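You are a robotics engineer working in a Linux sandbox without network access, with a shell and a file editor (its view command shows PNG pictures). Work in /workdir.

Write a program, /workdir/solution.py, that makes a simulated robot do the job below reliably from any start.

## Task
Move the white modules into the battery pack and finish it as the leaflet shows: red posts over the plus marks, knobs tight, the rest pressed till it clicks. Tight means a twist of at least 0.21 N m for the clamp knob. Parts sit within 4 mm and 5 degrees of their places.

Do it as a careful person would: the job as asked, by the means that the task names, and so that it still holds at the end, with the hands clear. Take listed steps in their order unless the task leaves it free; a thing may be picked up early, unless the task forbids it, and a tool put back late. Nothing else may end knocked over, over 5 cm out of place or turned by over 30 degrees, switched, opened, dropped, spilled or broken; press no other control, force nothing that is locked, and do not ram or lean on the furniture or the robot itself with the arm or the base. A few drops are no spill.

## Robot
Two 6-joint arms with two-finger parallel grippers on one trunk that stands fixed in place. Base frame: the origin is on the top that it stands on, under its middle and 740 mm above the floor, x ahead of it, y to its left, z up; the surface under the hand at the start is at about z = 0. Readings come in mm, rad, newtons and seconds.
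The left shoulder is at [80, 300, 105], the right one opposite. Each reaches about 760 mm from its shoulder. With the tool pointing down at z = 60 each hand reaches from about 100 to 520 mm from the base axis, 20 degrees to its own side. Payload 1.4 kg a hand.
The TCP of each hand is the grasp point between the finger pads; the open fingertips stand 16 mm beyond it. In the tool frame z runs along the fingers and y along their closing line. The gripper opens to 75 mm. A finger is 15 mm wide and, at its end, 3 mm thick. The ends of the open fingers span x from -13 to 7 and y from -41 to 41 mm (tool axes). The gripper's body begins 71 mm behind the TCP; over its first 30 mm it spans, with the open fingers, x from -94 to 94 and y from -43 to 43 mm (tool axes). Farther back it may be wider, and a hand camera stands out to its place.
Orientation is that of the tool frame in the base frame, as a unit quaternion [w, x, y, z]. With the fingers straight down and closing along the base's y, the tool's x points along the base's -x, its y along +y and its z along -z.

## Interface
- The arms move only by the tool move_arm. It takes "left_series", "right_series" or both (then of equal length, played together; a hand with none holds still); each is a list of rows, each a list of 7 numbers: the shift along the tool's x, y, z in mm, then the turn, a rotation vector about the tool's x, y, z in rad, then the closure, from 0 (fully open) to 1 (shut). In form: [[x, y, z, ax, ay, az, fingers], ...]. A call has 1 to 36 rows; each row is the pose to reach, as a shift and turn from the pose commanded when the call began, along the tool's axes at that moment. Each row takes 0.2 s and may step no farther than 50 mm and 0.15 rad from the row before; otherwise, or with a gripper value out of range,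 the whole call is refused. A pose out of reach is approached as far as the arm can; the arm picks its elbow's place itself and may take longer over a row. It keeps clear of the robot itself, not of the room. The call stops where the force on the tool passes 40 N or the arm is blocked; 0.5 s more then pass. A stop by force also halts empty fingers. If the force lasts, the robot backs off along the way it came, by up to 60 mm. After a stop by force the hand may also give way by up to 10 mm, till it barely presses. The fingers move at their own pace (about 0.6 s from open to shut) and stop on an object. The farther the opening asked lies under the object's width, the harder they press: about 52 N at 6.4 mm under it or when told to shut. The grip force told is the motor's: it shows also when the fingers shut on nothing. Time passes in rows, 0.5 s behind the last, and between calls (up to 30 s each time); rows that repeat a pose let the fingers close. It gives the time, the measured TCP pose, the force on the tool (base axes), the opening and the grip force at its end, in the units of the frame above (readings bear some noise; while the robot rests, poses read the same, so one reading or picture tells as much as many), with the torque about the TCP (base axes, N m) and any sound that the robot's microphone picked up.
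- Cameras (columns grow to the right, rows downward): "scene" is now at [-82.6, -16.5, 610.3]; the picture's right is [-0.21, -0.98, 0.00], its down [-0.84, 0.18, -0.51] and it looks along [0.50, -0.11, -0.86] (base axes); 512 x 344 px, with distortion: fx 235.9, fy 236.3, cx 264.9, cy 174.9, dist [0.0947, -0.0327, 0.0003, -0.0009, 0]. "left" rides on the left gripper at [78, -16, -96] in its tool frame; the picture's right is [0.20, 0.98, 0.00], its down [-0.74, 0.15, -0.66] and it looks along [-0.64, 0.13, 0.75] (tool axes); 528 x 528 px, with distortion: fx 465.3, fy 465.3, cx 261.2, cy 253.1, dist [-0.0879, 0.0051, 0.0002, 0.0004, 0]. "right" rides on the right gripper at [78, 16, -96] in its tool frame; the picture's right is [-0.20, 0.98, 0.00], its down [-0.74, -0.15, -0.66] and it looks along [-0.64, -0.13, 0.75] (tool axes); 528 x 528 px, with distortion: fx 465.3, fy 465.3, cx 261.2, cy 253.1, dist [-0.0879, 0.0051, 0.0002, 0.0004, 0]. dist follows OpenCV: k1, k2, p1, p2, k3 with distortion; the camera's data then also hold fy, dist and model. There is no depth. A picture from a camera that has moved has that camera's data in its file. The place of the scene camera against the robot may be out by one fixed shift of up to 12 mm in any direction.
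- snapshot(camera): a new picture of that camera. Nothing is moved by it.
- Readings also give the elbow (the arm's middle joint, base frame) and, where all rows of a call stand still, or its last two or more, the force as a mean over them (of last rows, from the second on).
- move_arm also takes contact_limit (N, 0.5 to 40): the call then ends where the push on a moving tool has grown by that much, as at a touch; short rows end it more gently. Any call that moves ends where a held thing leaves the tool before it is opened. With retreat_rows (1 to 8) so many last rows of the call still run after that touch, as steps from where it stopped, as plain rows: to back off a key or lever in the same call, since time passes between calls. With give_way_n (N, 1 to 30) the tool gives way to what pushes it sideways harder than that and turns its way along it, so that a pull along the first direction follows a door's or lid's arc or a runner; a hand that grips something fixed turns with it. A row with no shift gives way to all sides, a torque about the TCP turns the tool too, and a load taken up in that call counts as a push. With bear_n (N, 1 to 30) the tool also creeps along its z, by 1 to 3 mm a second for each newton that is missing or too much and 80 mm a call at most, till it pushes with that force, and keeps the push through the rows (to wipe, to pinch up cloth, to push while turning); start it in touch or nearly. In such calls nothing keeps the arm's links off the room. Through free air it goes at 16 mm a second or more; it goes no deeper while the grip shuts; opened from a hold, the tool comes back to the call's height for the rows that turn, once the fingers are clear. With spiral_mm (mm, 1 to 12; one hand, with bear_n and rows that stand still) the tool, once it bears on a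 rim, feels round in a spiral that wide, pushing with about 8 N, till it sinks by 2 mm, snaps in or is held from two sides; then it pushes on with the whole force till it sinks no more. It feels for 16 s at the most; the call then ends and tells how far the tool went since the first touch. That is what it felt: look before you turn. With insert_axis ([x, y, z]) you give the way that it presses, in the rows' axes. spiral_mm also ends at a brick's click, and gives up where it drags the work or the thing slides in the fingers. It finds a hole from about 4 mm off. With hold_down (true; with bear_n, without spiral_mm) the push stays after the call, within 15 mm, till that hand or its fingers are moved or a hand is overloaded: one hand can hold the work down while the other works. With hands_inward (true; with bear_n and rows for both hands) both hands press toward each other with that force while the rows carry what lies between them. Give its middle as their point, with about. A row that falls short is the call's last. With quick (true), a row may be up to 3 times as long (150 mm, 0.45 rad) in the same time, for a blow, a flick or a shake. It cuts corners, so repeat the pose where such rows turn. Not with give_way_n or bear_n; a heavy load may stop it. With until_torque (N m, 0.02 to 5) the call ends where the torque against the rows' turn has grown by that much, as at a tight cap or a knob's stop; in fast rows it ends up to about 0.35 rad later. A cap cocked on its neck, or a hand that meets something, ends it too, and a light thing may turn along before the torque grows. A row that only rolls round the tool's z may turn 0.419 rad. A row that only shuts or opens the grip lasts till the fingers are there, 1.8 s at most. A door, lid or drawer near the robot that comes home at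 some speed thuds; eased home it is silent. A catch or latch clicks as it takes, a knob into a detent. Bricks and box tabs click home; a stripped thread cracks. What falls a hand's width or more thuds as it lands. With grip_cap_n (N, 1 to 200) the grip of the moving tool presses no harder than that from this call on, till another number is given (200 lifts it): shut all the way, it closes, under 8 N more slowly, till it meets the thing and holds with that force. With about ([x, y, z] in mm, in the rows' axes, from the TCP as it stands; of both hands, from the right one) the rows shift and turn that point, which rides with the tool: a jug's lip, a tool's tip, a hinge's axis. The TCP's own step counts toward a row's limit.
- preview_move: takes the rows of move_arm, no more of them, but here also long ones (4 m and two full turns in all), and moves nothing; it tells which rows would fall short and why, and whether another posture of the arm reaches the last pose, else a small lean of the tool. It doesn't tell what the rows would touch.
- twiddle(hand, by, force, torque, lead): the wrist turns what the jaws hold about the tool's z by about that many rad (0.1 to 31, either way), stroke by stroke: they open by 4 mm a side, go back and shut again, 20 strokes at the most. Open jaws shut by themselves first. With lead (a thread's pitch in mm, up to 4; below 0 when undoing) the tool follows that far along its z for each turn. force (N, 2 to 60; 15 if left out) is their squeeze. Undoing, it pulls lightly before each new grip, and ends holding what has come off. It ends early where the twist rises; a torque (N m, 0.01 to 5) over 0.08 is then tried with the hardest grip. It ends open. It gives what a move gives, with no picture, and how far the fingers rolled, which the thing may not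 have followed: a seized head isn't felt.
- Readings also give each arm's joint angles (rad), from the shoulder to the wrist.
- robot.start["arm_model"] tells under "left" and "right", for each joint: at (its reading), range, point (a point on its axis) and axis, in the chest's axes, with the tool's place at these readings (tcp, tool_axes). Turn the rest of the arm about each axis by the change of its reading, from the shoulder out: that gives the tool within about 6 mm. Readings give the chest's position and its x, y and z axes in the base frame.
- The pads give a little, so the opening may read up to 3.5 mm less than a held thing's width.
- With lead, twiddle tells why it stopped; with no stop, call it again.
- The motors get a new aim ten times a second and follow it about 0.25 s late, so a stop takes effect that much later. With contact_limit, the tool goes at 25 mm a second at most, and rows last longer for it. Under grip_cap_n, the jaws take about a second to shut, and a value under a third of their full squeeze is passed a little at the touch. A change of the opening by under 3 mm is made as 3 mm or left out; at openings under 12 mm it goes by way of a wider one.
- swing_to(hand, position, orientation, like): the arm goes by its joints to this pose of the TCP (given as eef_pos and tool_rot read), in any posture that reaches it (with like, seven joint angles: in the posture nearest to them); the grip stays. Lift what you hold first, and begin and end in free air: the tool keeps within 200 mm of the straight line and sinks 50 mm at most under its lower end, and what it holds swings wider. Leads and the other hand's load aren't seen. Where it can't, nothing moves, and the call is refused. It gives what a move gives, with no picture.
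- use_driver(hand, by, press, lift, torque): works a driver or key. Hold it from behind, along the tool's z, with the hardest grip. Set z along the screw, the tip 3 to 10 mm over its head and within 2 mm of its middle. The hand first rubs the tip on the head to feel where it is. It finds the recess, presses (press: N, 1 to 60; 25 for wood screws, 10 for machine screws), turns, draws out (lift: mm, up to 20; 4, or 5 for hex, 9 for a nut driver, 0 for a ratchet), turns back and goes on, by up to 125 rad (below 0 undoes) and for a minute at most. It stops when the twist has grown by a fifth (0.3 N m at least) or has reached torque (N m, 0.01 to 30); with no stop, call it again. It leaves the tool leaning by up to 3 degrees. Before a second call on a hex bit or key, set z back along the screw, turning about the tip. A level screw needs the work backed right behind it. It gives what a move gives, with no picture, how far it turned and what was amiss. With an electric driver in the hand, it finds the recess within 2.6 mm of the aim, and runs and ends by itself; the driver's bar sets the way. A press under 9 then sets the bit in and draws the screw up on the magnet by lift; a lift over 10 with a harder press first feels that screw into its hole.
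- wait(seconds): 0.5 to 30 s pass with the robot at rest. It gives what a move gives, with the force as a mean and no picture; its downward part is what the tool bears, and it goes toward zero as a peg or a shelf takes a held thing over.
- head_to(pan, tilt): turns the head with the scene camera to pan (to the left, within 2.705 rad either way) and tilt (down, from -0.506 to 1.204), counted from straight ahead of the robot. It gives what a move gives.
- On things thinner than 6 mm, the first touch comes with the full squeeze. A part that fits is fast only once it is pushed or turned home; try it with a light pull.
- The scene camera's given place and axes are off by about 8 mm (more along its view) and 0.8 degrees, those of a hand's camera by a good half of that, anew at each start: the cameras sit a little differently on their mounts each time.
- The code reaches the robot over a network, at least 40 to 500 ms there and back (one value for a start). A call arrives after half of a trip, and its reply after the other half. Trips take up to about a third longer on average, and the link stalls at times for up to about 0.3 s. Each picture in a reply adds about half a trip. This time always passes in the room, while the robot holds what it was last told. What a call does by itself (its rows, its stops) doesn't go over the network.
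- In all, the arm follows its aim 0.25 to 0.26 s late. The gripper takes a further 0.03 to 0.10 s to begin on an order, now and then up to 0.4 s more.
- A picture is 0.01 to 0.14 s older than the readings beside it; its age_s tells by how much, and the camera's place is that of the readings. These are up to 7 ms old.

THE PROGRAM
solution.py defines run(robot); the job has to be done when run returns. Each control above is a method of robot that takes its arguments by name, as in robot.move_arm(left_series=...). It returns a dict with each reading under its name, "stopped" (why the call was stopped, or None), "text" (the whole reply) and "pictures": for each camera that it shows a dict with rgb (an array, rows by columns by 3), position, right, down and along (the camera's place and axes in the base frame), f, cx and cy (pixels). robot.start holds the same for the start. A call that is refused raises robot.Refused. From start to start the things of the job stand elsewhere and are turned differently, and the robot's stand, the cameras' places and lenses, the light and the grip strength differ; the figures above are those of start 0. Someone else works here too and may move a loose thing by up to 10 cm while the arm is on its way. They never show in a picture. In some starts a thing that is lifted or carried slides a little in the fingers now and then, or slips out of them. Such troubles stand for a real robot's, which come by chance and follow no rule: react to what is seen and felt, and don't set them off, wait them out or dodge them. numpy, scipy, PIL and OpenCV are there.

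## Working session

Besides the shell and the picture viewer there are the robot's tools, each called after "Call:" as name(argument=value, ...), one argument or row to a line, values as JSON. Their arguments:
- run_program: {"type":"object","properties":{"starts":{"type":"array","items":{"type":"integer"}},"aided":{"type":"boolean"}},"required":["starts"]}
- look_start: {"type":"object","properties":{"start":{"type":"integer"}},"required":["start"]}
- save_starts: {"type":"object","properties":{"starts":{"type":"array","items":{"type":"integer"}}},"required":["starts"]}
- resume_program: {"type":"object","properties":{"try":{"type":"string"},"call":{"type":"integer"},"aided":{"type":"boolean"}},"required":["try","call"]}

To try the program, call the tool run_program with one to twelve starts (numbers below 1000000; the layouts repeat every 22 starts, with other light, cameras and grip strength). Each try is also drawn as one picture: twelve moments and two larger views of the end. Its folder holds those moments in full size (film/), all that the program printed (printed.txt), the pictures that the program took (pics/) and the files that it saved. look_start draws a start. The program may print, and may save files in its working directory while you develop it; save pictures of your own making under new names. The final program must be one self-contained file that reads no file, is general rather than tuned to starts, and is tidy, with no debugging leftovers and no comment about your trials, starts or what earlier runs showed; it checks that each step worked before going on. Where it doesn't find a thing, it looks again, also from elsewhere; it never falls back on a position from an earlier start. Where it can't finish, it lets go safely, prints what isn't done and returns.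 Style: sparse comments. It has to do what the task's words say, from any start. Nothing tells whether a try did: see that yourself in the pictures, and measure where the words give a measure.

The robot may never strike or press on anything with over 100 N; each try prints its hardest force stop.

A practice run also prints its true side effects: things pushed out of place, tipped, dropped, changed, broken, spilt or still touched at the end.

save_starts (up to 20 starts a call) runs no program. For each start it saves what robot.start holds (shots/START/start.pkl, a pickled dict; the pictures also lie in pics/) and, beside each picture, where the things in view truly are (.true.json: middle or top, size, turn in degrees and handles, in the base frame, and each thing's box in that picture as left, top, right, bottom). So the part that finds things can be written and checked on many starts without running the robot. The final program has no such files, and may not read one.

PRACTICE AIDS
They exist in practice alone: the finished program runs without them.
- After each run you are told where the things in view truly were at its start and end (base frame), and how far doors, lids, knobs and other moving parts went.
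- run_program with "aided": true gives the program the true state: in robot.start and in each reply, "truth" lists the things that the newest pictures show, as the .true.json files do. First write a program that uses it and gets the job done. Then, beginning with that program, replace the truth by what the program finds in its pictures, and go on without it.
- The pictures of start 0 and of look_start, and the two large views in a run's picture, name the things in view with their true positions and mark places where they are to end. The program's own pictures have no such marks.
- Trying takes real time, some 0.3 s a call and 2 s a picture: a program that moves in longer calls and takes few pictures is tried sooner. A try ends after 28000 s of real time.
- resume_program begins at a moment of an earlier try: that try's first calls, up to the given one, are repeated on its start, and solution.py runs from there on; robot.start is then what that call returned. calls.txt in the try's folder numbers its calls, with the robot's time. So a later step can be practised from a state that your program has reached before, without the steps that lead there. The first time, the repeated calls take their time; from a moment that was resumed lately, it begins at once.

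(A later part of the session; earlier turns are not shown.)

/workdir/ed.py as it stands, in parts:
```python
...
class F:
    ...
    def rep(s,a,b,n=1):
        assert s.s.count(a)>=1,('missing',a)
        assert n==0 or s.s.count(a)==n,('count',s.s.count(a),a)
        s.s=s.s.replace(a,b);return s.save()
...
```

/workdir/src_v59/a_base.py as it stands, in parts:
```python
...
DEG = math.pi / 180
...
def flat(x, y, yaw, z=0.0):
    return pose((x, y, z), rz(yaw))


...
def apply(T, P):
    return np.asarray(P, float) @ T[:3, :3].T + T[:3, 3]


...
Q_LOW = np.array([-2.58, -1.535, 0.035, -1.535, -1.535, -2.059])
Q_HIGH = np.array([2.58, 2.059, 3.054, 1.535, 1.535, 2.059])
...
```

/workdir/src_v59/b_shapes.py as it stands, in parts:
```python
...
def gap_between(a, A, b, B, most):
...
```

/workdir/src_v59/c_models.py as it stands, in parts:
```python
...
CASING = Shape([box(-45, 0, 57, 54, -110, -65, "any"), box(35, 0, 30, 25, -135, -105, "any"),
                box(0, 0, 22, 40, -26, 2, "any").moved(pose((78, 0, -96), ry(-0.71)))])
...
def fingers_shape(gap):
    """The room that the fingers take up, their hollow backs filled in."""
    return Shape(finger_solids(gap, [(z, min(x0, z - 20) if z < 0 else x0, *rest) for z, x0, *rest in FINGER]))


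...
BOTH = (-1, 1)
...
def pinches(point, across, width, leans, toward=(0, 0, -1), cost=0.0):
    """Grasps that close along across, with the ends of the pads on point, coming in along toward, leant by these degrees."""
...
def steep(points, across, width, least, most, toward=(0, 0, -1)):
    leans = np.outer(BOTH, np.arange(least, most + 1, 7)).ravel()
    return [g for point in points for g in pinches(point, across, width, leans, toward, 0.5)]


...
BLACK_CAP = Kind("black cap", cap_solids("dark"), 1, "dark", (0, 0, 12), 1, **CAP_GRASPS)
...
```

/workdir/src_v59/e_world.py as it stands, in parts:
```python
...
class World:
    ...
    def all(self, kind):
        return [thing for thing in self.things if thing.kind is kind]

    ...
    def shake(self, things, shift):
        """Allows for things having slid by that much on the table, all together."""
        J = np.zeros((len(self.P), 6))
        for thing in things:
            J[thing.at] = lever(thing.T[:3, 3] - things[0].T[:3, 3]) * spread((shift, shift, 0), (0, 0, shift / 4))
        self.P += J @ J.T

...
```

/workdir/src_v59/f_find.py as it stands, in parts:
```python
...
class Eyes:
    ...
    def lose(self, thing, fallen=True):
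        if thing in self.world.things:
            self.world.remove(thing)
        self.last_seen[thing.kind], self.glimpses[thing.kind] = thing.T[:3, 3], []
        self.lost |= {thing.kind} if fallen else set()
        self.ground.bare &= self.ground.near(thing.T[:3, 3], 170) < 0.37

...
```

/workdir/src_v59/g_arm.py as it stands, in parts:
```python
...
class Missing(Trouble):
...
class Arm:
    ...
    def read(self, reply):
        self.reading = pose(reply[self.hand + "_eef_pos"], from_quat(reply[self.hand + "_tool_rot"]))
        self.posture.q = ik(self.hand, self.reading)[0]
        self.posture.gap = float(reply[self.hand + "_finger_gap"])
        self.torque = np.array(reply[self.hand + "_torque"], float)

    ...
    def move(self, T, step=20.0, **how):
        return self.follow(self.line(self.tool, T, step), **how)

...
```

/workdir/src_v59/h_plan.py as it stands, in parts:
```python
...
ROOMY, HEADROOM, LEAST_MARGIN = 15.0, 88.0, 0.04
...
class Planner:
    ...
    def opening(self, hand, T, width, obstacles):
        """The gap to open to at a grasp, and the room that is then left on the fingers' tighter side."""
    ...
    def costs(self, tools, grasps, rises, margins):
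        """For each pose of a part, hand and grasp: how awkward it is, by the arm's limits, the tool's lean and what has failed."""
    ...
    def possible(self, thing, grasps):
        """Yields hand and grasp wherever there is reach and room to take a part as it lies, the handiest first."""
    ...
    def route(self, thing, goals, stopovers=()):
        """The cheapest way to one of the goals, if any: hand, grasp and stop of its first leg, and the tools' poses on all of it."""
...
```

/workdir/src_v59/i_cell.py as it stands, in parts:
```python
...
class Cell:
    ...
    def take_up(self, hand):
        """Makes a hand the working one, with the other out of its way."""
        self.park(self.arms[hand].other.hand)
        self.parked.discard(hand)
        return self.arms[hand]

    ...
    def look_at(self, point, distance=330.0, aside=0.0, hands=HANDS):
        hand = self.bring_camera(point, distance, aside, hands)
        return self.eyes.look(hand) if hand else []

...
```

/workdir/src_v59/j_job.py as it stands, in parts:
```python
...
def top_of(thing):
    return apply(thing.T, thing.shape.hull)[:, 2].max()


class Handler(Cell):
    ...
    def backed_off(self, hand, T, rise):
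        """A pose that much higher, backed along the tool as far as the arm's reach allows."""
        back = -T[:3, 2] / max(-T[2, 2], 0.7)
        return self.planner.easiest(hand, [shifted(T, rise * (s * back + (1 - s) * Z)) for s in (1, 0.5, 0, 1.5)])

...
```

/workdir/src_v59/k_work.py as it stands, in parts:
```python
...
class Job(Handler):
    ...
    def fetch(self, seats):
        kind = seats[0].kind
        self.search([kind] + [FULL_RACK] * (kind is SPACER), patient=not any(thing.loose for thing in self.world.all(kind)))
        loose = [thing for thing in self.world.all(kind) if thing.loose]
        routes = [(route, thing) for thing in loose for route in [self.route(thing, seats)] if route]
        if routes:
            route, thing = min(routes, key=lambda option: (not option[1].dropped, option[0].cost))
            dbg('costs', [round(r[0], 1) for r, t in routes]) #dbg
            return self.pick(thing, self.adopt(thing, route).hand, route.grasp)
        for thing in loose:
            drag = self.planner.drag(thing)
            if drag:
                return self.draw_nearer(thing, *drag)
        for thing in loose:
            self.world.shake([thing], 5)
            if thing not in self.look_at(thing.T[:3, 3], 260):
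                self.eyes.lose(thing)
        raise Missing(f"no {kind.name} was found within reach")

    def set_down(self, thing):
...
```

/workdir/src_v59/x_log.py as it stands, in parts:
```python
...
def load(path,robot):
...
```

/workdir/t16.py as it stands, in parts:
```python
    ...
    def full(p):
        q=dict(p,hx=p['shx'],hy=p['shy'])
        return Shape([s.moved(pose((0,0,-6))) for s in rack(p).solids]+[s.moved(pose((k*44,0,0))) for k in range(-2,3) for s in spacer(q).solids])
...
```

```bash
cd /workdir; sed -n 238,332p src/f_find.py; grep -n "rightings\|falls" src/c_models.py; cat devw.py; cat mk.sh
```

```text
    def unexplained(self, scene):
        """For each cell, how much table about it has neither been seen bare nor lies by something known."""
        known = cv2.dilate(self.under(scene), np.ones((3, 3), np.uint8))
        open_cells = cv2.erode(self.outline, np.ones((5, 5), np.uint8)) & ~known & ~self.bare
        return cv2.GaussianBlur(open_cells.astype(np.float32), (0, 0), 3)


LARGE, BRIGHT = (CHASSIS, FRAME, MODULE, FULL_RACK), (LINK, PLUG, MONITOR, KNOB)
SEARCH_ORDER = ((CHASSIS,), (FRAME, MODULE, FULL_RACK), (LEAFLET,), BRIGHT, (STAND,), (SPACER, RED_CAP, BLACK_CAP))


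class Eyes:
    def __init__(self, robot, world):
        self.robot, self.world, self.ground = robot, world, Ground()
        self.balances, self.leads = {eye: Balance() for eye in world.at}, []
        self.last_seen, self.lost, self.glimpses = {}, set(), {}

    def view_of(self, eye, picture):
        view = View(picture, self.balances[eye])
        self.world.aim(eye, view)
        return view

    def take(self, eye):
        return self.view_of(eye, self.robot.snapshot(camera=eye)["pictures"][eye])

    def lose(self, thing, fallen=True):
        if thing in self.world.things:
            self.world.remove(thing)
        self.last_seen[thing.kind], self.glimpses[thing.kind] = thing.T[:3, 3], []
        self.lost |= {thing.kind} if fallen else set()
        self.ground.bare &= self.ground.near(thing.T[:3, 3], 170) < 0.37

    def drop_guesses(self):
        """Forgets what rests on the head's camera as it was before the hands' cameras corrected it."""
        self.leads, self.ground.bare[:] = [], False
        for leaflet in self.world.all(LEAFLET):
            self.world.remove(leaflet)

    def lacks(self, kind):
        if kind in (FULL_RACK, SPACER) and bool(self.world.all(RACK)) != (kind is SPACER):
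            return False
        return len(self.world.all(kind)) < kind.count

    def missing(self):
        return [kind for group in SEARCH_ORDER for kind in group if self.lacks(kind)]

    def shown(self, eye, view, thing):
        """The share of a thing that should show in a picture, and how much of that shows bare table instead."""
        camera, T = self.world.camera(eye)[0], self.world.where(thing)
        Q = apply(inv(camera) @ T, thing.shape.hull)
        uv = view.project(Q)
        if Q[:, 2].max() < 30 or np.any(uv.max(0) < 0) or np.any(uv.min(0) > (view.w, view.h)):
            return 0.0, 0.0
        low, high = np.maximum(uv.min(0), -300), np.minimum(uv.max(0), 830)
        uv = np.stack(np.meshgrid(*np.linspace(low, high, 22).T), -1).reshape(-1, 2)
        uv = uv[cast(view.rays(uv), camera, [(thing.shape, T)])[2] == 0]
        if not len(uv):
            return 0.0, 0.0
        free = (cast(view.rays(uv), camera, self.world.scene(eye))[2] == self.world.things.index(thing)) * lookup(view.valid, uv)
        return float(free.mean()), float(free @ lookup(view.like("table"), uv) / (free.sum() + 1))

    def in_range(self, eye, things, farthest):
        camera, order = self.world.camera(eye)[0], []
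        for thing in things:
            x, y, z = apply(inv(camera) @ self.world.where(thing), thing.shape.middle)
            if z < farthest + thing.shape.radius and max(abs(x), abs(y)) < (1.15 if eye == "scene" else 0.6) * z + 1.3 * thing.shape.radius:
                order.append(thing)
        return sorted(order, key=lambda t: KINDS.index(t.kind))

    def track(self, eye, view, things, farthest=520):
        """Fits the things that are in range; gives those that fit."""
        return [t for t in self.in_range(eye, things, farthest) if self.world.fit(eye, view, t)]

    def look(self, eye, view=None):
        """Takes in a picture: known things are fitted, those that have gone are dropped, missing ones are sought."""
        view, world = view or self.take(eye), self.world
        farthest = 520 if eye in HANDS else 1100
        known = [t for t in world.things if t.kind is not LEAFLET and not t.hand]
        fitted = self.track(eye, view, known, farthest)
        for thing in self.in_range(eye, known, farthest):
            if thing in fitted:
                thing.support = min(thing.support + (eye in HANDS), 3)
            elif thing.loose or thing.kind is STAND:
                share, bare = self.shown(eye, view, thing)
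                thing.support -= eye in HANDS and share > 0.6
                if share > 0.5 and bare > 0.55:
                    self.lose(thing)
                elif thing.support < 0:
                    dbg('DISPROVED', thing, thing.T[:3, 3]) #dbg
                    self.lose(thing, fallen=False)
        self.ground.note(view, world.camera(eye)[0], [(t.shape, t.T) for t in world.things if not t.hand])
        fitted += self.discover(eye, view)
        for thing in fitted if eye in HANDS else ():
            if thing.kind is STAND:
188:                 falls=(), rightings=(), handles=(), holes=()):
191:        falls, rightings: its rests and grasps once it has fallen over; holes: where along x its foot takes a post."""
194:        self.rests, self.falls = ([lying(self.shape, rx(a * DEG) @ ry(b * DEG)) for a, b in group] for group in (rests, falls))
195:        self.grasps, self.makeshifts, self.rightings, self.handles = (
197:            for group in (grasps, makeshifts, rightings, handles))
207:              falls=((0, 90), (0, -90), (90, 0), (-90, 0)),
208:              rightings=[g for s in BOTH for y in fan(16, 16) for g in steep([(-10 * s, y, 28.5)], Z, 57, 0, 56, s * X)] +
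212:              falls=((0, 90), (90, 0)), rightings=steep([(3 * s, 0, 70) for s in BOTH], Y, 22, 34, 104))
216:            falls=((0, 90), (0, 65), (0, 180)), rightings=steep([(0, 0, 23)], Y, 28.7, 41, 174))
219:            falls=((90, 0), (0, 90), (180, 0)), holes=(-BAY / 2, BAY / 2),
220:            rightings=[g for s in BOTH for g in steep([(0, -2 * s, 9)], Z, 18, 0, 56, s * Y)] +
223:                  falls=((0, 90), (0, 180)), holes=(0,),
224:                  rightings=steep([(2 * s, 0, 14) for s in BOTH], Y, 20, 41, 104) + steep([(0, 0, 7)], Y, 20, 111, 180))
233:               falls=((0, 90), (0, 180)),
234:               rightings=steep([(0, 0, 33)], Y, 21.8, 34, 174) + steep([(0, 0, 32)], X, 56.4, 126, 160))
242:            falls=((0, 85), (0, 180)),
243:            rightings=steep([(0, 0, 21)], Y, 25.8, 34, 174) + steep([(0, 0, 20)], X, 42.1, 126, 160))
exec(open('fitgeo.py').read())
def world_from(r):
    W=World()
    for h in HANDS: W.arms[h].q=ik(h,reading(r,h))[0];W.arms[h].gap=r[h+'_finger_gap']
    return W
def overlay(W,eye,view,scale=2,extra=()):
    im=cv2.resize(np.clip(view.rgb,0,255).astype(np.uint8)[:,:,::-1].copy(),None,fx=scale,fy=scale,interpolation=cv2.INTER_CUBIC)
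    C=W.camera(eye)[0];sc=W.scene(eye)
    for k,t in enumerate(W.things):
        E=Edges(view,C,sc,k,step=2.5 if eye=='scene' else 4,most=600)
        for p in E.uv: cv2.circle(im,(int((p[0]+0.5)*scale*16-8),int((p[1]+0.5)*scale*16-8)),10,(0,255,255),-1,cv2.LINE_AA,4)
    if eye in HANDS: im=im[::-1,::-1].copy()
    for t,txt in extra:
        p=view.project(apply(inv(C)@W.where(t),t.shape.middle))
        if eye in HANDS: p=np.array([view.w,view.h])-p
        cv2.putText(im,txt,(int(p[0]*scale)+8,int(p[1]*scale)-8),0,0.4,(0,255,0),1)
    return im
def tile(ims,cols,out='v/m.png'):
    ims=list(ims);H=max(i.shape[0] for i in ims);Wd=max(i.shape[1] for i in ims)
    ims=[cv2.copyMakeBorder(i,0,H-i.shape[0],0,Wd-i.shape[1],cv2.BORDER_CONSTANT) for i in ims]
    while len(ims)%cols: ims.append(np.zeros_like(ims[0]))
    cv2.imwrite(out,np.vstack([np.hstack(ims[i:i+cols]) for i in range(0,len(ims),cols)]))
KN={'pack chassis':CHASSIS,'pack module':MODULE,'cooling spacer':SPACER,'clamp frame':FRAME,'clamp knob':KNOB,'busbar link':LINK}
def truth_pose(t):
    T=flat(*t['centre'][:2],t['yaw']*DEG,t['foot_top_z'][0])
    return T@pose((0,24,0)) if t['name']=='pack chassis' else T
def load_truth(s):
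    out={}
    for c in ('scene','left','right'):
        d=json.load(open(f'shots/{s}/pics/000_{c}.true.json'))
        for t in d if isinstance(d,list) else d.get('things',d): out[tuple(t['centre'])]=t
    return list(out.values())
def add_truth(W,truth,sd=spread((0.4,0.4,0.1),(0.1,0.1,0.4))):
    for t in truth:
        if t['name'] in KN: W.add(KN[t['name']],truth_pose(t),sd)
#!/bin/sh
cat /workdir/src/[a-w]_*.py /workdir/src/x_log.py /workdir/src/x_run.py > /workdir/solution.py && python -m py_compile /workdir/solution.py
```

```bash
cd /workdir; sed -n 1,130p src/c_models.py
```

```text
# The robot. A finger, in the tool's frame: height, least and greatest x, inner and outer face.

FINGER = ((16.0, -5.7, 6.0, 0.0, 2.9), (-11.4, -30.3, 6.2, 0.85, 7.7), (-52.0, -53.5, 6.3, 2.0, 24.5),
          (-71.0, -94.0, 8.0, 2.0, 25.0))
ARM_BOXES = ([(5, 46, 44, -105, 35)], [(0, 32, 38, -30, 295)], [(-25, 58, 40, -36, 110), (-55, 34, 34, 110, 278)],
             [(0, 38, 38, -30, 105), (-62, 34, 30, 30, 104)], [(0, 36, 36, -30, 30)], [(0, 36, 36, 0, 70)],
             [(0, 98, 66, -125, -66), (-20, 30, 42, -66, 16)])
LINKS, BERTHS = ([Shape([box(x, 0, hx + more, hy + more, z0 - more, z1 + more, "any", edges=False) for x, hx, hy, z0, z1 in boxes])
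                  for boxes in ARM_BOXES[:count]] for count, more in ((6, 0), (7, 20)))
TRUNK = Shape([turned(0, 0, ((58, 0), (58, 14)), "any", edges=False), box(0, 0, 36, 36, 0, 40, "any", edges=False),
               Solid([oblong(x - 26, x + 26, -26, 26, z) for x, z in ((0, 0), (-160, 560))], "any", edges=False)] +
              [box(60, y, 40, hy, 0, z, "any", edges=False) for y in (-300, 300) for hy, z in ((104, 5), (40, 60))])
CASING = Shape([box(-45, 0, 57, 54, -110, -65, "any"), box(35, 0, 30, 25, -135, -105, "any"),
                box(0, 0, 22, 40, -26, 2, "any").moved(pose((78, 0, -96), ry(-0.71)))])

# The room that the robot itself keeps clear: balls about the hand (centre, radius), and rods (ends, radius).
FINGER_BALLS = np.array([(2, 2, 10, 8), (3, 10, -27, 9), (-4, 13, -58, 18), (-33, 1, -28, 18), (-74, 6, -64, 27)], float)
HAND_BALLS = np.array([(-44, -19, -85, 24), (-44, 19, -85, 24), (-19, 0, -77, 45), (-49, 0, -136, 37), (-50, 0, -176, 43),
                       (88, -19, -109, 16), (65, -9, -117, 14)], float)
WRIST_BLOCK, MAST = (-62, 0, 67, 75), ((0, 0, 0), (-160, 0, 560), 26)
FIXED_RODS = [((32, 0, 33), (-248, 0, 557), 23), ((-14, 0, -39), (1, 0, 29), 51)] + \
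    [((64, y - 83, 35), (64, y + 83, 35), 35) for y in (-300, 300)]
SHOULDER_RODS = [((-3, 0, -7), (-3, 0, 37), 46), ((0, 0, 0), (0, 0, UPPER), 31)]
PARKED_RADIUS, WRIST_RADIUS = 60.0, 76.0


def finger_solids(gap, outline=FINGER):
    solids = []
    for s in (-1, 1):
        rings = [oblong(x0, x1, *sorted((s * (gap / 2 + i), s * (gap / 2 + o))), z) for z, x0, x1, i, o in outline]
        solids += [Solid(rings[k:k + 2], "dark", rims=False, ribs=False, edges=k < 2) for k in range(3)]
    return solids


@functools.lru_cache(32)
def fingers_shape(gap):
    """The room that the fingers take up, their hollow backs filled in."""
    return Shape(finger_solids(gap, [(z, min(x0, z - 20) if z < 0 else x0, *rest) for z, x0, *rest in FINGER]))


@functools.lru_cache(8)
def gripper_shape(gap):
    return Shape([box(-42, 0, 54, 75, -100, -63, "dark", edges=False)] + finger_solids(gap))


# The parts, upright, with the origin in the middle of the foot.

BAY, POST, STUD, FLOOR = 66.0, 43.0, 160.0, 10.0
BOTH = (-1, 1)


def ramp(x0, x1, y0, y1, z0, z1, bevel, inset, colour):
    rings = [oblong(x0, x1, y0, y1, z0), oblong(x0, x1, y0, y1, z1 - bevel),
             oblong(*(np.array([x0, x1, y0, y1]) + bevel * np.array(inset)), z1)]
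    return Solid(rings, colour)


def chassis_solids():
    solids = [box(0, -24, 175.6, 89.5, FLOOR - 0.1, FLOOR, "steel"), box(0, -24, 175, 89, 0, FLOOR - 0.2, "any", edges=False)]
    for s in BOTH:
        solids += [ramp(-146.0, 146.0, 58.5, 65.5, FLOOR, 27.5, 2.0, (0, 0, 1, 0), "dark"),
                   ramp(139.7, 146.8, -58.5, 58.5, FLOOR, 38.0, 2.0, (1, 0, 0, 0), "dark"),
                   turned(STUD, 0, ((6, FLOOR), (6, 67)), "shiny"), turned(STUD, 0, ((3, 67), (3, 83), (2, 84)), "shiny")]
        solids += [ramp(k * BAY - 7.25, k * BAY + 7.25, 48.4, 59.0, FLOOR, 28.0, 2.5, (1, -1, 1, 0), "dark") for k in range(-2, 3)]
        solids += [mark((k - 1.5) * BAY, 36, 11, 2.75, FLOOR, "dark" if k % 2 else "red") for k in range(4)]
        solids += [mark((k - 1.5) * BAY, 36, 2.75, 11, FLOOR, "red") for k in (0, 2)]
        if s < 0:
            for solid in solids[2:]:
                solid.moved(flat(0, 0, math.pi))
    return solids + socket(-75, -94, 25.55, 9.57, 5, FLOOR, 21.2, "dark") + socket(75, -94, 20.55, 12.55, 5, FLOOR, 21.2, "orange")


def module_solids():
    solids = [Solid([oblong(-25 + i, 25 - i, -58 + i, 58 - i, z, 0.8) for z, i in ((0, 1.5), (5, 0.3))], "dark", False, False),
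              pillow(0, 0, 25, 58, 4.5, 57, "white", 1.5)]
    for s, colour in ((1, "red"), (-1, "dark")):
        solids += [mark(0, s * 43.3, 21, 11.2, 57, colour), turned(0, s * POST, ((9, 57), (9, 59.5)), colour, n=12),
                   turned(0, s * POST, ((4, 59.5), (4, 70.3), (2.5, 72)), "copper", n=12, rims=False)]
    return solids


def spacer_solids(ribbed=True):
    ribs = [box(0, k * 11.2, 6.7, 2.46, 0, 55.2, "dark", bulk=k % 2 == 0) for k in range(-4, 5) if ribbed]
    return [box(0, 0, 4.55 if ribbed else 6.7, 47.2, 0, 55.2, "dark"), box(0, 0, 6.7, 11, 55.2, 82.1, "dark", 1.5)] + ribs


def frame_solids():
    return [solid for s in BOTH for solid in (box(0, s * 21, 144, 6, 0, 8, "brass"), box(s * 160, 0, 16, 27, 0, 8, "brass"),
                                              dot(s * STUD, 0, 4.1, 8, "any"))]


def knob_solids():
    return [turned(0, 0, ((7.5, 0), (7.5, 16)), "any"), turned(0, 0, ((15.1, 16), (15.1, 30)), "sky", n=10), dot(0, 0, 3.45, 30, "any")]


def link_solids():
    return [pillow(0, 0, 44, 9.9, 0, 18, "orange", 1.3)] + \
        [dot(s * BAY / 2, 0, r, z, colour) for s in BOTH for r, z, colour in ((6.1, 18, "dark"), (5.4, 0, "any"))]


def cap_solids(colour):
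    return [turned(0, 0, ((10, 0), (10, 19), (8, 21)), colour)]


def monitor_solids():
    return [box(0, 0, 20, 4, 0, 11, "dark"), pillow(0, 0, 28.2, 10.9, 9.3, 49.2, "green", 2.2)] + \
        [mark(0, s * 31.2, 23, 8.2, 10.9, "shiny").moved(pose(R=rx(s * math.pi / 2))) for s in BOTH]


def plug_solids():
    return [box(0, 0, 15, 7, 0, 11, "dark"), pillow(0, 0, 21.05, 12.9, 9.4, 27.4, "orange", 2.2), box(0, 0, 12, 5.7, 27, 41, "orange"),
            pillow(0, 0, 24, 8.4, 39.5, 53.7, "orange", 3.5)]


def stand_solids():
    return [box(0, 0, 84.2, 26, 0, 4, "steel")] + socket(-44, 0, 26.5, 10.5, 5, 4, 16, "steel") + \
        socket(44, 0, 21.6, 13.5, 5, 4, 16, "steel")


def rack_solids():
    return [box(0, 0, 105, 40, 0, 6, "steel")] + [box(k * 44 + s * 9.9, 0, 1.7, 30, 6, 21.6, "shiny") for k in range(-2, 3) for s in BOTH]


def rest_solids():
    return [box(s * 100, 0, 6, 36, 0, 14, "steel") for s in BOTH] + [box(0, 0, 100, 8, 0, 4, "steel")]


def leaflet_solids():
```

```bash
cd /workdir; sed -n 135,250p src/c_models.py; export OMP_NUM_THREADS=1 OPENBLAS_NUM_THREADS=1; cat fitgeo.py | head -20
cat > t124.py <<'E'
import sys,time
exec(open('devw.py').read())
class Rb:
    class Refused(Exception): pass
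def fresh(): return load('runs/058_start162/ck_630.pkl',Rb())
job=fresh();cap=job.world.all(BLACK_CAP)[0];cap.fallen=True
pl=job.planner
gs=BLACK_CAP.grasps+BLACK_CAP.rightings
def lean(g): return round(math.acos(np.clip(-g.T[2,2],-1,1))/DEG)
def desc(mask): return sorted({(lean(g),int(round(g.T[2,3]))) for g,m in zip(gs,mask) if m})
for name,T in (('upside',flat(300,-350,0)@BLACK_CAP.falls[1]),):
    cap.T=T
    tools=np.array([T@g.entry for g in gs])[None]
    c=pl.costs(tools,gs,[12],LEAST_MARGIN)[0]
    print(name,desc(np.isfinite(c).any(0)))
    ok=[g for h,g in pl.possible(cap,gs)]
    print(' possible',desc([g in ok for g in gs]))
for name,rest in (('lying',BLACK_CAP.falls[0]),('upright',BLACK_CAP.rests[0]),('upside',BLACK_CAP.falls[1])):
    poses=np.array([flat(300,-350,y)@rest for y in np.arange(12)*math.pi/6])
    tools=poses[:,None]@np.array([g.T for g in gs])
    c=pl.costs(tools,gs,[25]*12,np.full(tools.shape[:2],0.085))
    print(name,desc(np.isfinite(c).any((0,1))))
print(len(gs))
E
python t124.py
```

```text
    """The pose in which a shape, turned by R, rests on the table with its middle over the origin."""
    middle = R @ shape.middle
    return pose((-middle[0], -middle[1], -(shape.corners @ R[2]).min()), R)


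class Grasp:
    """A pose of the tool in a part's frame. With a skew, the fingers come at entry and turn the part as they shut."""

    def __init__(self, T, width, cost=0.0, skew=0.0, axis=(0, 0, 1), overlap=25.0):
        self.T, self.width, self.cost = T, width, cost
        pads = pose(apply(T, (0, 0, 10)))
        self.entry = pads @ pose(R=rot(skew * np.array(axis))) @ inv(pads) @ T
        self.span = width / math.cos(skew) + overlap * abs(math.tan(skew))


def pinches(point, across, width, leans, toward=(0, 0, -1), cost=0.0):
    """Grasps that close along across, with the ends of the pads on point, coming in along toward, leant by these degrees."""
    grasps = []
    for y in (unit(across), -unit(across)):
        for lean in leans:
            z = rot(y * lean * DEG) @ toward
            grasps.append(Grasp(pose(point - 10 * z, np.column_stack([np.cross(y, z), y, z])), width, cost))
    return grasps


def fan(most, step):
    return np.arange(-most, most + step / 2, step)


def all_round(z, width, count, first, leans, y=0.0, cost=0.0):
    turns = (first + np.arange(count) / count) * math.pi
    return [g for a in turns for g in pinches((0, y, z), (math.cos(a), math.sin(a), 0), width, leans, cost=cost)]


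X, Y, Z = np.eye(3)


def frame_grasps():
    """Those near the middle, from which the camera sees a hole, cost least."""
    grasps = [g for x in fan(66, 22) for a in fan(32, 8) for g in pinches((x, 0, 7.3 + abs(a) / 12), Y, 54, [a], cost=abs(x) / 45)]
    for grasp in grasps:
        holes = apply(inv(grasp.T), [(s * STUD, 0, 8) for s in BOTH]) - (78, 0, -96)
        grasp.cost += 2.5 * (np.min(holes[:, 0] / holes[:, 2]) < -1.65)
    return grasps


def steep(points, across, width, least, most, toward=(0, 0, -1)):
    leans = np.outer(BOTH, np.arange(least, most + 1, 7)).ravel()
    return [g for point in points for g in pinches(point, across, width, leans, toward, 0.5)]


class Kind:
    def __init__(self, name, solids, count, colour, anchor, period, rests=((0, 0),), mass=0.0, grasps=(), makeshifts=(),
                 falls=(), rightings=(), handles=(), holes=()):
        """colour, anchor: a patch by which it is spotted; period: of its symmetry about z; rests: its turns about x and y;
        makeshifts, handles: grasps that only serve to carry it or to draw it to a better place;
        falls, rightings: its rests and grasps once it has fallen over; holes: where along x its foot takes a post."""
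        self.name, self.shape, self.count, self.mass = name, Shape(solids), count, mass
        self.colour, self.anchor, self.period, self.holes = colour, np.array(anchor, float), period * DEG, holes
        self.rests, self.falls = ([lying(self.shape, rx(a * DEG) @ ry(b * DEG)) for a, b in group] for group in (rests, falls))
        self.grasps, self.makeshifts, self.rightings, self.handles = (
            [g for g in group if gap_between(fingers_shape(round(g.width) + 2), g.T, self.shape, np.eye(4), 1) > -0.4]
            for group in (grasps, makeshifts, rightings, handles))

    def has_fallen(self, T):
        return all(T[2, :3] @ rest[2, :3] < 0.95 for rest in self.rests)


CHASSIS = Kind("chassis", chassis_solids(), 1, "orange", (75, -94, 20), 360)
MODULE = Kind("module", module_solids(), 4, "red", (0, 43, 57), 360, mass=0.42, grasps=pinches((0, 0, 41), X, 50, fan(50, 10)),
              makeshifts=[g for y in fan(40, 20) for g in pinches((0, y, 43), X, 50, fan(60, 10), cost=abs(y) / 30)],
              handles=[g for s in BOTH for g in all_round(68.5, 8, 12, 0, (-56, -48, -40, 40, 48, 56), s * POST, 3.0)],
              falls=((0, 90), (0, -90), (90, 0), (-90, 0)),
              rightings=[g for s in BOTH for y in fan(16, 16) for g in steep([(-10 * s, y, 28.5)], Z, 57, 0, 56, s * X)] +
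              steep([(0, y, 40) for y in fan(25, 25)], X, 50, 42, 70))
SPACER = Kind("cooling spacer", spacer_solids(), 5, "dark", (0, 0, 50), 180, mass=0.04,
              grasps=pinches((0, 0, 70), X, 13.4, fan(40, 10)), makeshifts=steep([(0, 0, 70)], X, 13.4, 50, 60),
              falls=((0, 90), (90, 0)), rightings=steep([(3 * s, 0, 70) for s in BOTH], Y, 22, 34, 104))
FRAME = Kind("clamp frame", frame_solids(), 1, "brass", (0, 0, 8), 180, mass=0.15, grasps=frame_grasps())
KNOB = Kind("clamp knob", knob_solids(), 2, "sky", (0, 0, 26), 36, mass=0.02, grasps=all_round(26, 28.7, 5, 0.1, fan(36, 12)),
            makeshifts=all_round(25, 28.7, 5, 0.1, (-54, -45, 45, 54)),
            falls=((0, 90), (0, 65), (0, 180)), rightings=steep([(0, 0, 23)], Y, 28.7, 41, 174))
LINK = Kind("busbar link", link_solids(), 3, "orange", (0, 0, 14), 180, mass=0.04, grasps=pinches((0, 0, 15), Y, 19.8, fan(40, 10)),
            makeshifts=[g for x in fan(32, 16) for g in pinches((x, 0, 14), Y, 19.8, fan(60, 10), cost=abs(x) / 40)],
            falls=((90, 0), (0, 90), (180, 0)), holes=(-BAY / 2, BAY / 2),
            rightings=[g for s in BOTH for g in steep([(0, -2 * s, 9)], Z, 18, 0, 56, s * Y)] +
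            steep([(0, 0, 13)], Y, 19.8, 45, 60) + steep([(0, 0, 5)], Y, 19.8, 0, 56, Z))
CAP_GRASPS = dict(mass=0.01, grasps=all_round(16, 20, 6, 0, fan(36, 12)), makeshifts=all_round(15, 20, 6, 0, (-52, -44, 44, 52)),
                  falls=((0, 90), (0, 180)), holes=(0,),
                  rightings=steep([(2 * s, 0, 14) for s in BOTH], Y, 20, 41, 104) + steep([(0, 0, 7)], Y, 20, 111, 180))
RED_CAP = Kind("red cap", cap_solids("red"), 1, "red", (0, 0, 14), 1, **CAP_GRASPS)
BLACK_CAP = Kind("black cap", cap_solids("dark"), 1, "dark", (0, 0, 12), 1, **CAP_GRASPS)
MONITOR = Kind("cell monitor", monitor_solids(), 1, "green", (0, 0, 30), 180, ((-90, 0), (0, 0)), mass=0.04,
               grasps=pinches((0, 0, 32), X, 56.4, fan(120, 6)) +
               [g for x in fan(16, 16) for g in pinches((x, 0, 41), Y, 21.8, fan(48, 8), cost=abs(x) / 12)] +
               [g for s in BOTH for g in pinches((21 * s, 0, 34), Y, 21.8, fan(12, 4), ry(38 * DEG * s) @ -Z, 2.5)],
               makeshifts=[g for s in BOTH for z in (20, 41) for g in pinches((0, -4 * s, z), X, 56.4, fan(60, 10), s * Y, 0.5)] +
               [g for s in BOTH for x in fan(12, 12) for g in pinches((x, -s, 24.6), Z, 49.2, fan(60, 10), s * Y, 1.0)],
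               falls=((0, 90), (0, 180)),
               rightings=steep([(0, 0, 33)], Y, 21.8, 34, 174) + steep([(0, 0, 32)], X, 56.4, 126, 160))
PLUG = Kind("service plug", plug_solids(), 1, "orange", (0, 0, 30), 180, ((-100, 0), (0, 0)), mass=0.04,
            grasps=pinches((0, 0, 20), X, 42.1, fan(120, 6)) + pinches((0, 0, 46.5), X, 47.5, fan(120, 6), cost=1.5) +
            pinches((0, 0, 46.5), Y, 16.8, fan(50, 10)) +
            [g for s in BOTH for y, z, width, cost in ((6, 22, 42.1, 0.3), (3.5, 46.5, 47.5, 1.0))
             for g in pinches((0, -y * s, z), X, width, fan(12, 2), rx(56 * DEG * s) @ -Z, cost)],
            makeshifts=[g for s in BOTH for g in pinches((0, -2 * s, 26.8), Z, 53.7, fan(60, 10), s * Y, 1.0) +
                        pinches((0, -3 * s, 19), X, 42.1, fan(70, 7), s * Y, 0.5)],
            falls=((0, 85), (0, 180)),
            rightings=steep([(0, 0, 21)], Y, 25.8, 34, 174) + steep([(0, 0, 20)], X, 42.1, 126, 160))
STAND = Kind("plug stand", stand_solids(), 1, "steel", (0, 0, 4), 360)
RACK = Kind("spacer rack", rack_solids(), 1, "steel", (0, 0, 6), 180)
SLOTS = [pose((k * 44, 0, 6)) for k in range(-2, 3)]
FULL_RACK = Kind("full rack", rack_solids() + [s.moved(T) for T in SLOTS for s in spacer_solids(False)], 1, "dark", (0, 0, 45), 180)
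REST = Kind("frame rest", rest_solids(), 1, "steel", (0, 0, 6), 180)
LEAFLET = Kind("leaflet", leaflet_solids(), 1, "white", (0, 0, 0), 360)
KINDS = (CHASSIS, FRAME, MODULE, LINK, PLUG, MONITOR, STAND, KNOB, RED_CAP, FULL_RACK, RACK, SPACER, REST, BLACK_CAP, LEAFLET)
exec(open('dev.py').read())
def twist(x): return pose(x[:3],rot(x[3:]))
def draw(view,items,scale=1):
    im=np.clip(view.rgb,0,255).astype(np.uint8)[:,:,::-1].copy()
    im=cv2.resize(im,None,fx=scale,fy=scale,interpolation=cv2.INTER_CUBIC)
    for uv,w in items:
        for p,a in zip(uv,w):
            cv2.circle(im,(int((p[0]+0.5)*scale*16-8),int((p[1]+0.5)*scale*16-8)),12,(0,255,0) if a>0.4 else (255,0,255),-1,cv2.LINE_AA,4)
    return im
def coarse(view,cam,scene,index,R=60,rolls=(-4,-2,0,2,4)):
    E=Edges(view,cam,scene,index,step=6,most=300,border=30)
    best=(-1,None)
    Q=apply(inv(cam)@scene[index][1],E.points)
    g=np.arange(-R,R+1,4.0)/view.f[0]
    V=np.array([(a,b,c*DEG) for a in g for b in g for c in rolls])
    Rs=Rotation.from_rotvec(V).as_matrix()
    uv=view.project(np.einsum('gij,nj->ngi',Rs,Q))
    sc=E.agreement(view,uv,3.5)
    k=sc.argmax()
    return cam@pose((0,0,0),Rs[k].T),sc[k]
upside [(132, 0), (139, -1), (146, -1), (153, -2), (160, -2), (167, -3), (174, -3)]
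 possible [(132, 0), (139, -1), (146, -1), (153, -2), (160, -2), (167, -3), (174, -3)]
lying [(48, 21), (55, 20), (62, 19), (69, 18), (76, 16), (83, 15), (90, 14), (97, 13), (104, 12), (111, 3), (118, 2), (125, 1), (132, 0)]
upright [(0, 26), (12, 26), (24, 25), (36, 24), (41, 22), (48, 21)]
upside [(132, 0), (139, -1), (146, -1), (153, -2), (160, -2), (167, -3), (174, -3)]
204
```

```bash
cd /workdir; export OMP_NUM_THREADS=1 OPENBLAS_NUM_THREADS=1
cat > t125.py <<'E'
import sys,time
exec(open('devw.py').read())
class Rb:
    class Refused(Exception): pass
def fresh(): return load('runs/058_start162/ck_630.pkl',Rb())
job=fresh();cap=job.world.all(BLACK_CAP)[0];cap.fallen=True
pl=job.planner
def low(T): return min(apply(T,CASING.hull)[:,2].min()-3,apply(T,fingers_shape(40).hull)[:,2].min())
def best(kind,A,B,pts,across,width,leans):
    out=[]
    for p in pts:
        for a in leans:
            for k,g in enumerate(pinches(np.array(p,float),across,width,[a])):
                if gap_between(fingers_shape(round(g.width)+2),g.T,kind.shape,np.eye(4),1)<=-0.4: continue
                la=[math.acos(np.clip(-(T@g.T)[2,2],-1,1))/DEG for T in (A,B)]
                if max(la)<64: out.append((round(min(low(A@g.T),low(B@g.T)),1),p,a,k,np.round(la).tolist()))
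    return sorted(out,key=lambda o:-o[0])
K=BLACK_CAP
for pts in ([(0,0,7)],[(x,0,z) for x in (-2,2) for z in (6,)],[(x,0,z) for x in (-2,2) for z in (5,)],[(x,0,z) for x in (-3,3) for z in (4,)]):
    print(best(K,K.falls[1],K.falls[0],pts,Y,20,[s*a for a in range(120,150) for s in BOTH])[:6])
for pts in ([(x,0,14) for x in (-2,2)],[(x,0,16) for x in (-2,2)],[(x,0,17) for x in (-3,3)]):
    print('up',best(K,K.rests[0],K.falls[0],pts,Y,20,[s*a for a in range(30,60) for s in BOTH])[:6])
for yaw in np.arange(6):
    cap.T=flat(300,-350,yaw)@K.falls[0];r=job.route(cap,job.steps[6])
    print(yaw,r and (round(r.cost,1),r.hand,r.grasp in K.grasps+K.rightings,round(math.acos(-r.grasp.T[2,2])/DEG),bool(r.stop.seat),len(r.tools)))
E
python t125.py
```

```text
[(np.float64(-2.0), (0, 0, 7), -138, 0, [42.0, 48.0]), (np.float64(-2.9), (0, 0, 7), 130, 1, [50.0, 40.0]), (np.float64(-3.2), (0, 0, 7), 131, 1, [49.0, 41.0]), (np.float64(-3.7), (0, 0, 7), -137, 0, [43.0, 47.0]), (np.float64(-4.2), (0, 0, 7), -139, 0, [41.0, 49.0]), (np.float64(-5.4), (0, 0, 7), 132, 1, [48.0, 42.0])]
[(np.float64(-0.5), (-2, 0, 6), -138, 0, [42.0, 48.0]), (np.float64(-1.2), (-2, 0, 6), 131, 1, [49.0, 41.0]), (np.float64(-1.9), (-2, 0, 6), 130, 1, [50.0, 40.0]), (np.float64(-2.2), (-2, 0, 6), -139, 0, [41.0, 49.0]), (np.float64(-2.7), (-2, 0, 6), -137, 0, [43.0, 47.0]), (np.float64(-2.7), (2, 0, 6), -137, 0, [43.0, 47.0])]
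[(np.float64(0.0), (-2, 0, 5), -138, 0, [42.0, 48.0]), (np.float64(-0.9), (-2, 0, 5), 130, 1, [50.0, 40.0]), (np.float64(-1.2), (-2, 0, 5), 131, 1, [49.0, 41.0]), (np.float64(-1.7), (-2, 0, 5), -137, 0, [43.0, 47.0]), (np.float64(-1.7), (2, 0, 5), -137, 0, [43.0, 47.0]), (np.float64(-2.2), (-2, 0, 5), -139, 0, [41.0, 49.0])]
[(np.float64(1.0), (-3, 0, 4), -138, 0, [42.0, 48.0]), (np.float64(0.1), (-3, 0, 4), 130, 1, [50.0, 40.0]), (np.float64(-0.2), (-3, 0, 4), 131, 1, [49.0, 41.0]), (np.float64(-0.7), (-3, 0, 4), -137, 0, [43.0, 47.0]), (np.float64(-1.2), (-3, 0, 4), -139, 0, [41.0, 49.0]), (np.float64(-2.4), (-3, 0, 4), 132, 1, [48.0, 42.0])]
up [(np.float64(-1.2), (-2, 0, 14), -49, 0, [49.0, 41.0]), (np.float64(-1.5), (-2, 0, 14), 42, 1, [42.0, 48.0]), (np.float64(-2.2), (-2, 0, 14), 41, 1, [41.0, 49.0]), (np.float64(-2.9), (-2, 0, 14), -50, 0, [50.0, 40.0]), (np.float64(-3.0), (2, 0, 14), -50, 0, [50.0, 40.0]), (np.float64(-3.4), (-2, 0, 14), -48, 0, [48.0, 42.0])]
up [(np.float64(0.0), (-2, 0, 16), 42, 1, [42.0, 48.0]), (np.float64(-0.9), (-2, 0, 16), -50, 0, [50.0, 40.0]), (np.float64(-1.2), (-2, 0, 16), -49, 0, [49.0, 41.0]), (np.float64(-1.7), (-2, 0, 16), 43, 1, [43.0, 47.0]), (np.float64(-1.7), (2, 0, 16), 43, 1, [43.0, 47.0]), (np.float64(-2.2), (-2, 0, 16), 41, 1, [41.0, 49.0])]
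up [(np.float64(1.0), (-3, 0, 17), 42, 1, [42.0, 48.0]), (np.float64(0.1), (-3, 0, 17), -50, 0, [50.0, 40.0]), (np.float64(-0.2), (-3, 0, 17), -49, 0, [49.0, 41.0]), (np.float64(-0.7), (-3, 0, 17), 43, 1, [43.0, 47.0]), (np.float64(-1.2), (-3, 0, 17), 41, 1, [41.0, 49.0]), (np.float64(-2.4), (-3, 0, 17), -48, 0, [48.0, 42.0])]
0 (4.3, 'right', True, 62, True, 1)
1 (9.2, 'right', True, 90, False, 3)
2 (9.2, 'right', True, 90, False, 3)
3 (3.3, 'right', True, 48, True, 1)
4 (3.2, 'right', True, 48, True, 1)
5 (3.4, 'right', True, 62, True, 1)
```

```bash
cd /workdir; export OMP_NUM_THREADS=1 OPENBLAS_NUM_THREADS=1
cat > e60.py <<'E'
from ed import F
F('a').rep("""    return q, np.minimum(np.minimum(q - Q_LOW, Q_HIGH - q).min(-1), stretch)""",
"""    return q, np.minimum(np.minimum(q - Q_LOW, Q_HIGH - q).min(-1), np.minimum(stretch, (np.hypot(x, y) - 40) / 300))""")
F('j').rep("""        hand, world = thing.hand, self.world
        arm = self.take_up(hand)
        gap = self.planner.opening(hand, arm.tool, thing.width""","""        hand, arm, world = thing.hand, self.arms[thing.hand], self.world
        gap = self.planner.opening(hand, arm.tool, thing.width""")
F('j').rep("""        arm.move(self.backed_off(hand, arm.tool, top_of(thing) - apply(arm.tool, (0, 0, 16))[2] + 25), 10)""",
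"""        self.take_up(hand).move(self.backed_off(hand, arm.tool, top_of(thing) - apply(arm.tool, (0, 0, 16))[2] + 25), 10)""")
F('c').rep("""steep([(0, 0, 7)], Y, 20, 111, 180))""","""steep([(0, 0, 7)], Y, 20, 111, 180) +
                  pinches((-3, 0, 4), Y, 20, (-138, 130), cost=1.0))""")
E
cat ed.py; python e60.py; cat dev.py | head -20
cat > t126.py <<'E'
import sys,time
exec(open('devw.py').read())
class Rb:
    class Refused(Exception): pass
def fresh(): return load('runs/058_start162/ck_630.pkl',Rb())
job=fresh();cap=job.world.all(BLACK_CAP)[0];cap.fallen=True
K=BLACK_CAP;print(cap.kind is K,len(K.rightings))
for xy in ((139,-498),(300,-350),(350,-450),(300,350),(200,450),(450,300),(180,-60)):
    out=[]
    for yaw in (0,1.57,3.14,4.71):
        cap.T=flat(*xy,yaw)@K.falls[1];t=time.time();r=job.route(cap,job.steps[6])
        out.append(r and (round(r.cost,1),r.hand,round(math.acos(-r.grasp.T[2,2])/DEG),len(r.tools),round(time.time()-t)))
    print(xy,out)
E
timeout 200 python t126.py
```

```text
import glob
class F:
    def __init__(s,key): s.p=glob.glob('/workdir/src/%s*.py'%key)[0];s.s=open(s.p).read()
    def rep(s,a,b,n=1):
        assert s.s.count(a)>=1,('missing',a)
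        assert n==0 or s.s.count(a)==n,('count',s.s.count(a),a)
        s.s=s.s.replace(a,b);return s.save()
    def between(s,a,b,new):
        i=s.s.index(a);j=s.s.index(b,i) if b else len(s.s);s.s=s.s[:i]+new+s.s[j:];return s.save()
    def save(s): open(s.p,'w').write(s.s);return s
import json,glob,pickle,os,sys,time
for f in sorted(glob.glob('/workdir/src/[a-w]_*.py')):
    exec(compile(open(f).read(),f,'exec'))
exec(open("/workdir/src/x_log.py").read());np.set_printoptions(precision=2,suppress=True,linewidth=170)
def loadpic(path):
    p=json.load(open(path[:-4]+'.json'))
    p['rgb']=cv2.imread(path)[:,:,::-1].copy()
    for k in ('position','right','down','along','dist'): p[k]=np.array(p[k],float)
    return p
True 124
(139, -498) [(15.3, 'right', 138, 3, 2), (23.6, 'right', 167, 5, 3), (15.2, 'right', 138, 3, 2), (23.3, 'right', 174, 5, 3)]
(300, -350) [(23.3, 'right', 174, 5, 3), (23.3, 'right', 174, 5, 3), (23.6, 'right', 167, 5, 3), (15.2, 'right', 138, 3, 2)]
(350, -450) [(23.3, 'right', 174, 5, 3), (15.2, 'right', 138, 3, 2), (23.6, 'right', 167, 5, 3), (23.3, 'right', 174, 5, 3)]
(300, 350) [(23.5, 'left', 174, 5, 3), (23.5, 'left', 174, 5, 3), (23.5, 'left', 174, 5, 3), (15.5, 'left', 138, 3, 2)]
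(200, 450) [(23.5, 'left', 174, 5, 3), (23.5, 'left', 174, 5, 3), (23.5, 'left', 174, 5, 3), (15.5, 'left', 138, 3, 2)]
(450, 300) [(23.5, 'left', 174, 5, 3), (23.5, 'left', 174, 5, 3), (23.5, 'left', 174, 5, 3), (23.5, 'left', 174, 5, 3)]
(180, -60) [(24.4, 'left', 167, 5, 5), None, (24.4, 'left', 167, 5, 5), None]
```

```bash
cd /workdir; export OMP_NUM_THREADS=1 OPENBLAS_NUM_THREADS=1
grep -n "setbacks" src/*.py
cat > e61.py <<'E'
from ed import F
F('k').rep("""            self.world.shake([thing], 5)
            if thing not in self.look_at(thing.T[:3, 3], 260):
                self.eyes.lose(thing)
        raise Missing(f"no {kind.name} was found within reach")""","""            self.world.shake([thing], 5)
            thing.setbacks += 1
            if thing.setbacks > 1 or thing not in self.look_at(thing.T[:3, 3], 260):
                self.eyes.lose(thing)
        raise (Trouble if loose else Missing)(f"no {kind.name} was found within reach")""")
E
python e61.py; sed -n 1,110p src/e_world.py; grep -n "class Trouble" -B2 -A16 src/*.py
```

```text
src/e_world.py:22:        self.support = self.setbacks = self.unseen = self.votes = 0
src/e_world.py:97:        thing.setbacks = thing.unseen = 0
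src/h_plan.py:273:            puts[ends, :, -1] += 5 * thing.setbacks ** 2
src/j_job.py:154:            thing.setbacks, rise = 1, rise + 15
src/k_work.py:329:                    self.held.setbacks += 1
src/x_log.py:47:    for t in job.world.things: t.__dict__.setdefault('fallen',False);t.__dict__.setdefault('setbacks',0);t.__dict__.setdefault('unseen',0);t.__dict__.setdefault('support',1);t.__dict__.setdefault('votes',0);t.__dict__.setdefault('dropped',t.fallen)
src/x_run.py:12:            for t in job.world.things: t.__dict__.setdefault('setbacks',0)


# What is believed about the arms' errors, the cameras and the things: one Kalman filter.

TOLD_MOUNT = {"left": pose((78.3, -16.15, -95.4), rot((-0.5997, -0.4876, 1.3035))),
              "right": pose((78.1, 16.2, -97.9), rot((-0.5147, -0.6328, 1.6893)))}
OFFSET, FLEX, PLAY, BASE, SLACK, MOUNT = (slice(6 * k, 6 * k + 6) for k in range(6))
ARM_MEAN = np.concatenate([np.zeros(6), np.array([0, 0.04, -0.04, 0.42, 0.55, 0]) * DEG,
                           np.array([-0.18, -0.05, 0, -0.07, -0.13, -0.09]) * DEG, spread((0, 0, -1.3), (0, -1, 0)), np.zeros(12)])
ARM_SD = np.concatenate([np.array([0.7, 0.7, 0.7, 2.4, 1.6, 3.2]) * DEG, np.array([0, 0.05, 0.06, 0.15, 0.15, 0]) * DEG,
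                         np.full(6, 0.06 * DEG), spread((9, 4, 2.5), (0.4, 0.5, 0)), spread(0.35, 0.09), spread(3.5, 0.3)])
ON_TABLE = spread((60, 60, 0.15), (0.1, 0.1, 15))
LYING = spread((60, 60, 0.8), (2.5, 2.5, 15))
PERCHED = spread((8, 8, 5), 9)


class Thing:
    def __init__(self, kind, T, at):
        self.kind, self.shape, self.T, self.at = kind, kind.shape, T, at
        self.hand, self.width = None, 0.0
        self.loose, self.fallen, self.dropped = kind.mass > 0, False, False
        self.support = self.setbacks = self.unseen = self.votes = 0

    def __repr__(self):
        return self.kind.name


class Posture:
    """An arm as it is read: its joints, the way each moved last, the finger gap and the force that it exerts."""

    def __init__(self, hand):
        self.hand, self.q, self.way, self.gap, self.push = hand, np.zeros(6), np.zeros(6), 75.0, np.zeros(6)
        self.held = None
        self.seen_at = None

    def weight(self, frames):
        torque = own_weight(frames)
        if self.held:
            centre = apply(frames[-1] @ self.held.T, self.held.shape.middle)
            torque = torque + torque_of(frames, centre, np.array([0, 0, -9.81 * self.held.kind.mass]))
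        return torque


class World:
    def __init__(self):
        self.arms = {hand: Posture(hand) for hand in HANDS}
        self.at = {"left": slice(0, 36), "right": slice(36, 72), "scene": slice(72, 78)}
        self.x = np.concatenate([ARM_MEAN, ARM_MEAN, np.zeros(6)])
        self.x[self.at["right"]][MOUNT][2] = 2.5
        self.P = np.diag(np.concatenate([ARM_SD, ARM_SD, spread(10, 0.7)]) ** 2)
        self.head, self.things, self.spare = None, [], []
        self.rng = np.random.default_rng(0)

    def all(self, kind):
        return [thing for thing in self.things if thing.kind is kind]

    def add(self, kind, T, sd, like=None):
        if not self.spare:
            self.spare.append(slice(len(self.P), len(self.P) + 6))
            self.P = np.pad(self.P, (0, 6))
        thing = Thing(kind, T, self.spare.pop())
        self.things.append(thing)
        self.define(thing, T, sd, like)
        return thing

    def remove(self, thing):
        self.things.remove(thing)
        self.spare.append(thing.at)

    def define(self, thing, T, sd, like=None):
        """Sets a thing's pose anew; like, a pose and its derivatives, is what it stands or hangs on."""
        thing.T = T
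        J = np.zeros((6, len(self.P)))
        if like is not None:
            J[:, :like[1].shape[1]] = lever(T[:3, 3] - like[0][:3, 3]) @ like[1]
        JP = J @ self.P
        self.P[thing.at], self.P[:, thing.at] = JP, JP.T
        self.P[thing.at, thing.at] = JP @ J.T + np.diag(sd ** 2)

    def loosen(self, at, sd, arm=np.zeros(3)):
        self.P[at, at] += lever(arm) @ np.diag(sd ** 2) @ lever(arm).T

    def shake(self, things, shift):
        """Allows for things having slid by that much on the table, all together."""
        J = np.zeros((len(self.P), 6))
        for thing in things:
            J[thing.at] = lever(thing.T[:3, 3] - things[0].T[:3, 3]) * spread((shift, shift, 0), (0, 0, shift / 4))
        self.P += J @ J.T

    def attach(self, thing, hand, grasp):
        """Hands a thing over to the fingers, which centre it and square it up as they shut."""
        (T, JT), (W, JW) = self.tool(hand, True), self.place(thing)
        kept = np.array([1, 0, 1, 0, 1, 0])
        off = kept * difference(inv(T) @ W @ grasp.T, np.eye(4))
        J = kept[:, None] * (both_turned(T).T @ (lever(T[:3, 3] - W[:3, 3]) @ JW - JT))
        thing.hand, thing.width, self.arms[hand].held = hand, grasp.width, thing
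        thing.setbacks = thing.unseen = 0
        self.define(thing, nudged(np.eye(4), off) @ inv(grasp.T), np.zeros(6), (np.eye(4), J))
        self.loosen(thing.at, spread((0.6, 0.4, 0.6), (0.7, 1.5, 0.7)), thing.T[:3, 3])

    def detach(self, thing, T, sd, like):
        self.arms[thing.hand].held, thing.hand = None, None
        self.define(thing, T, sd, like)

    def arm_pose(self, hand, q, way, derivatives=False):
        x, arm = self.x[self.at[hand]], self.arms[hand]
        weight = arm.weight(chain(hand, q)) - arm.push
        frames = chain(hand, q + x[OFFSET] + x[FLEX] * weight + x[PLAY] * way)
        foot = pose(arm_foot(hand))
        base = nudged(foot, x[BASE]) @ inv(foot)
src/g_arm.py-9-
src/g_arm.py-10-
src/g_arm.py:11:class Trouble(Exception):
src/g_arm.py-12-    pass
src/g_arm.py-13-
src/g_arm.py-14-
src/g_arm.py-15-class NoWay(Trouble):
src/g_arm.py-16-    pass
src/g_arm.py-17-
src/g_arm.py-18-
src/g_arm.py-19-class Slip(Trouble):
src/g_arm.py-20-    pass
src/g_arm.py-21-
src/g_arm.py-22-
src/g_arm.py-23-class Missing(Trouble):
src/g_arm.py-24-    pass
src/g_arm.py-25-
src/g_arm.py-26-
src/g_arm.py-27-class Lag:
```

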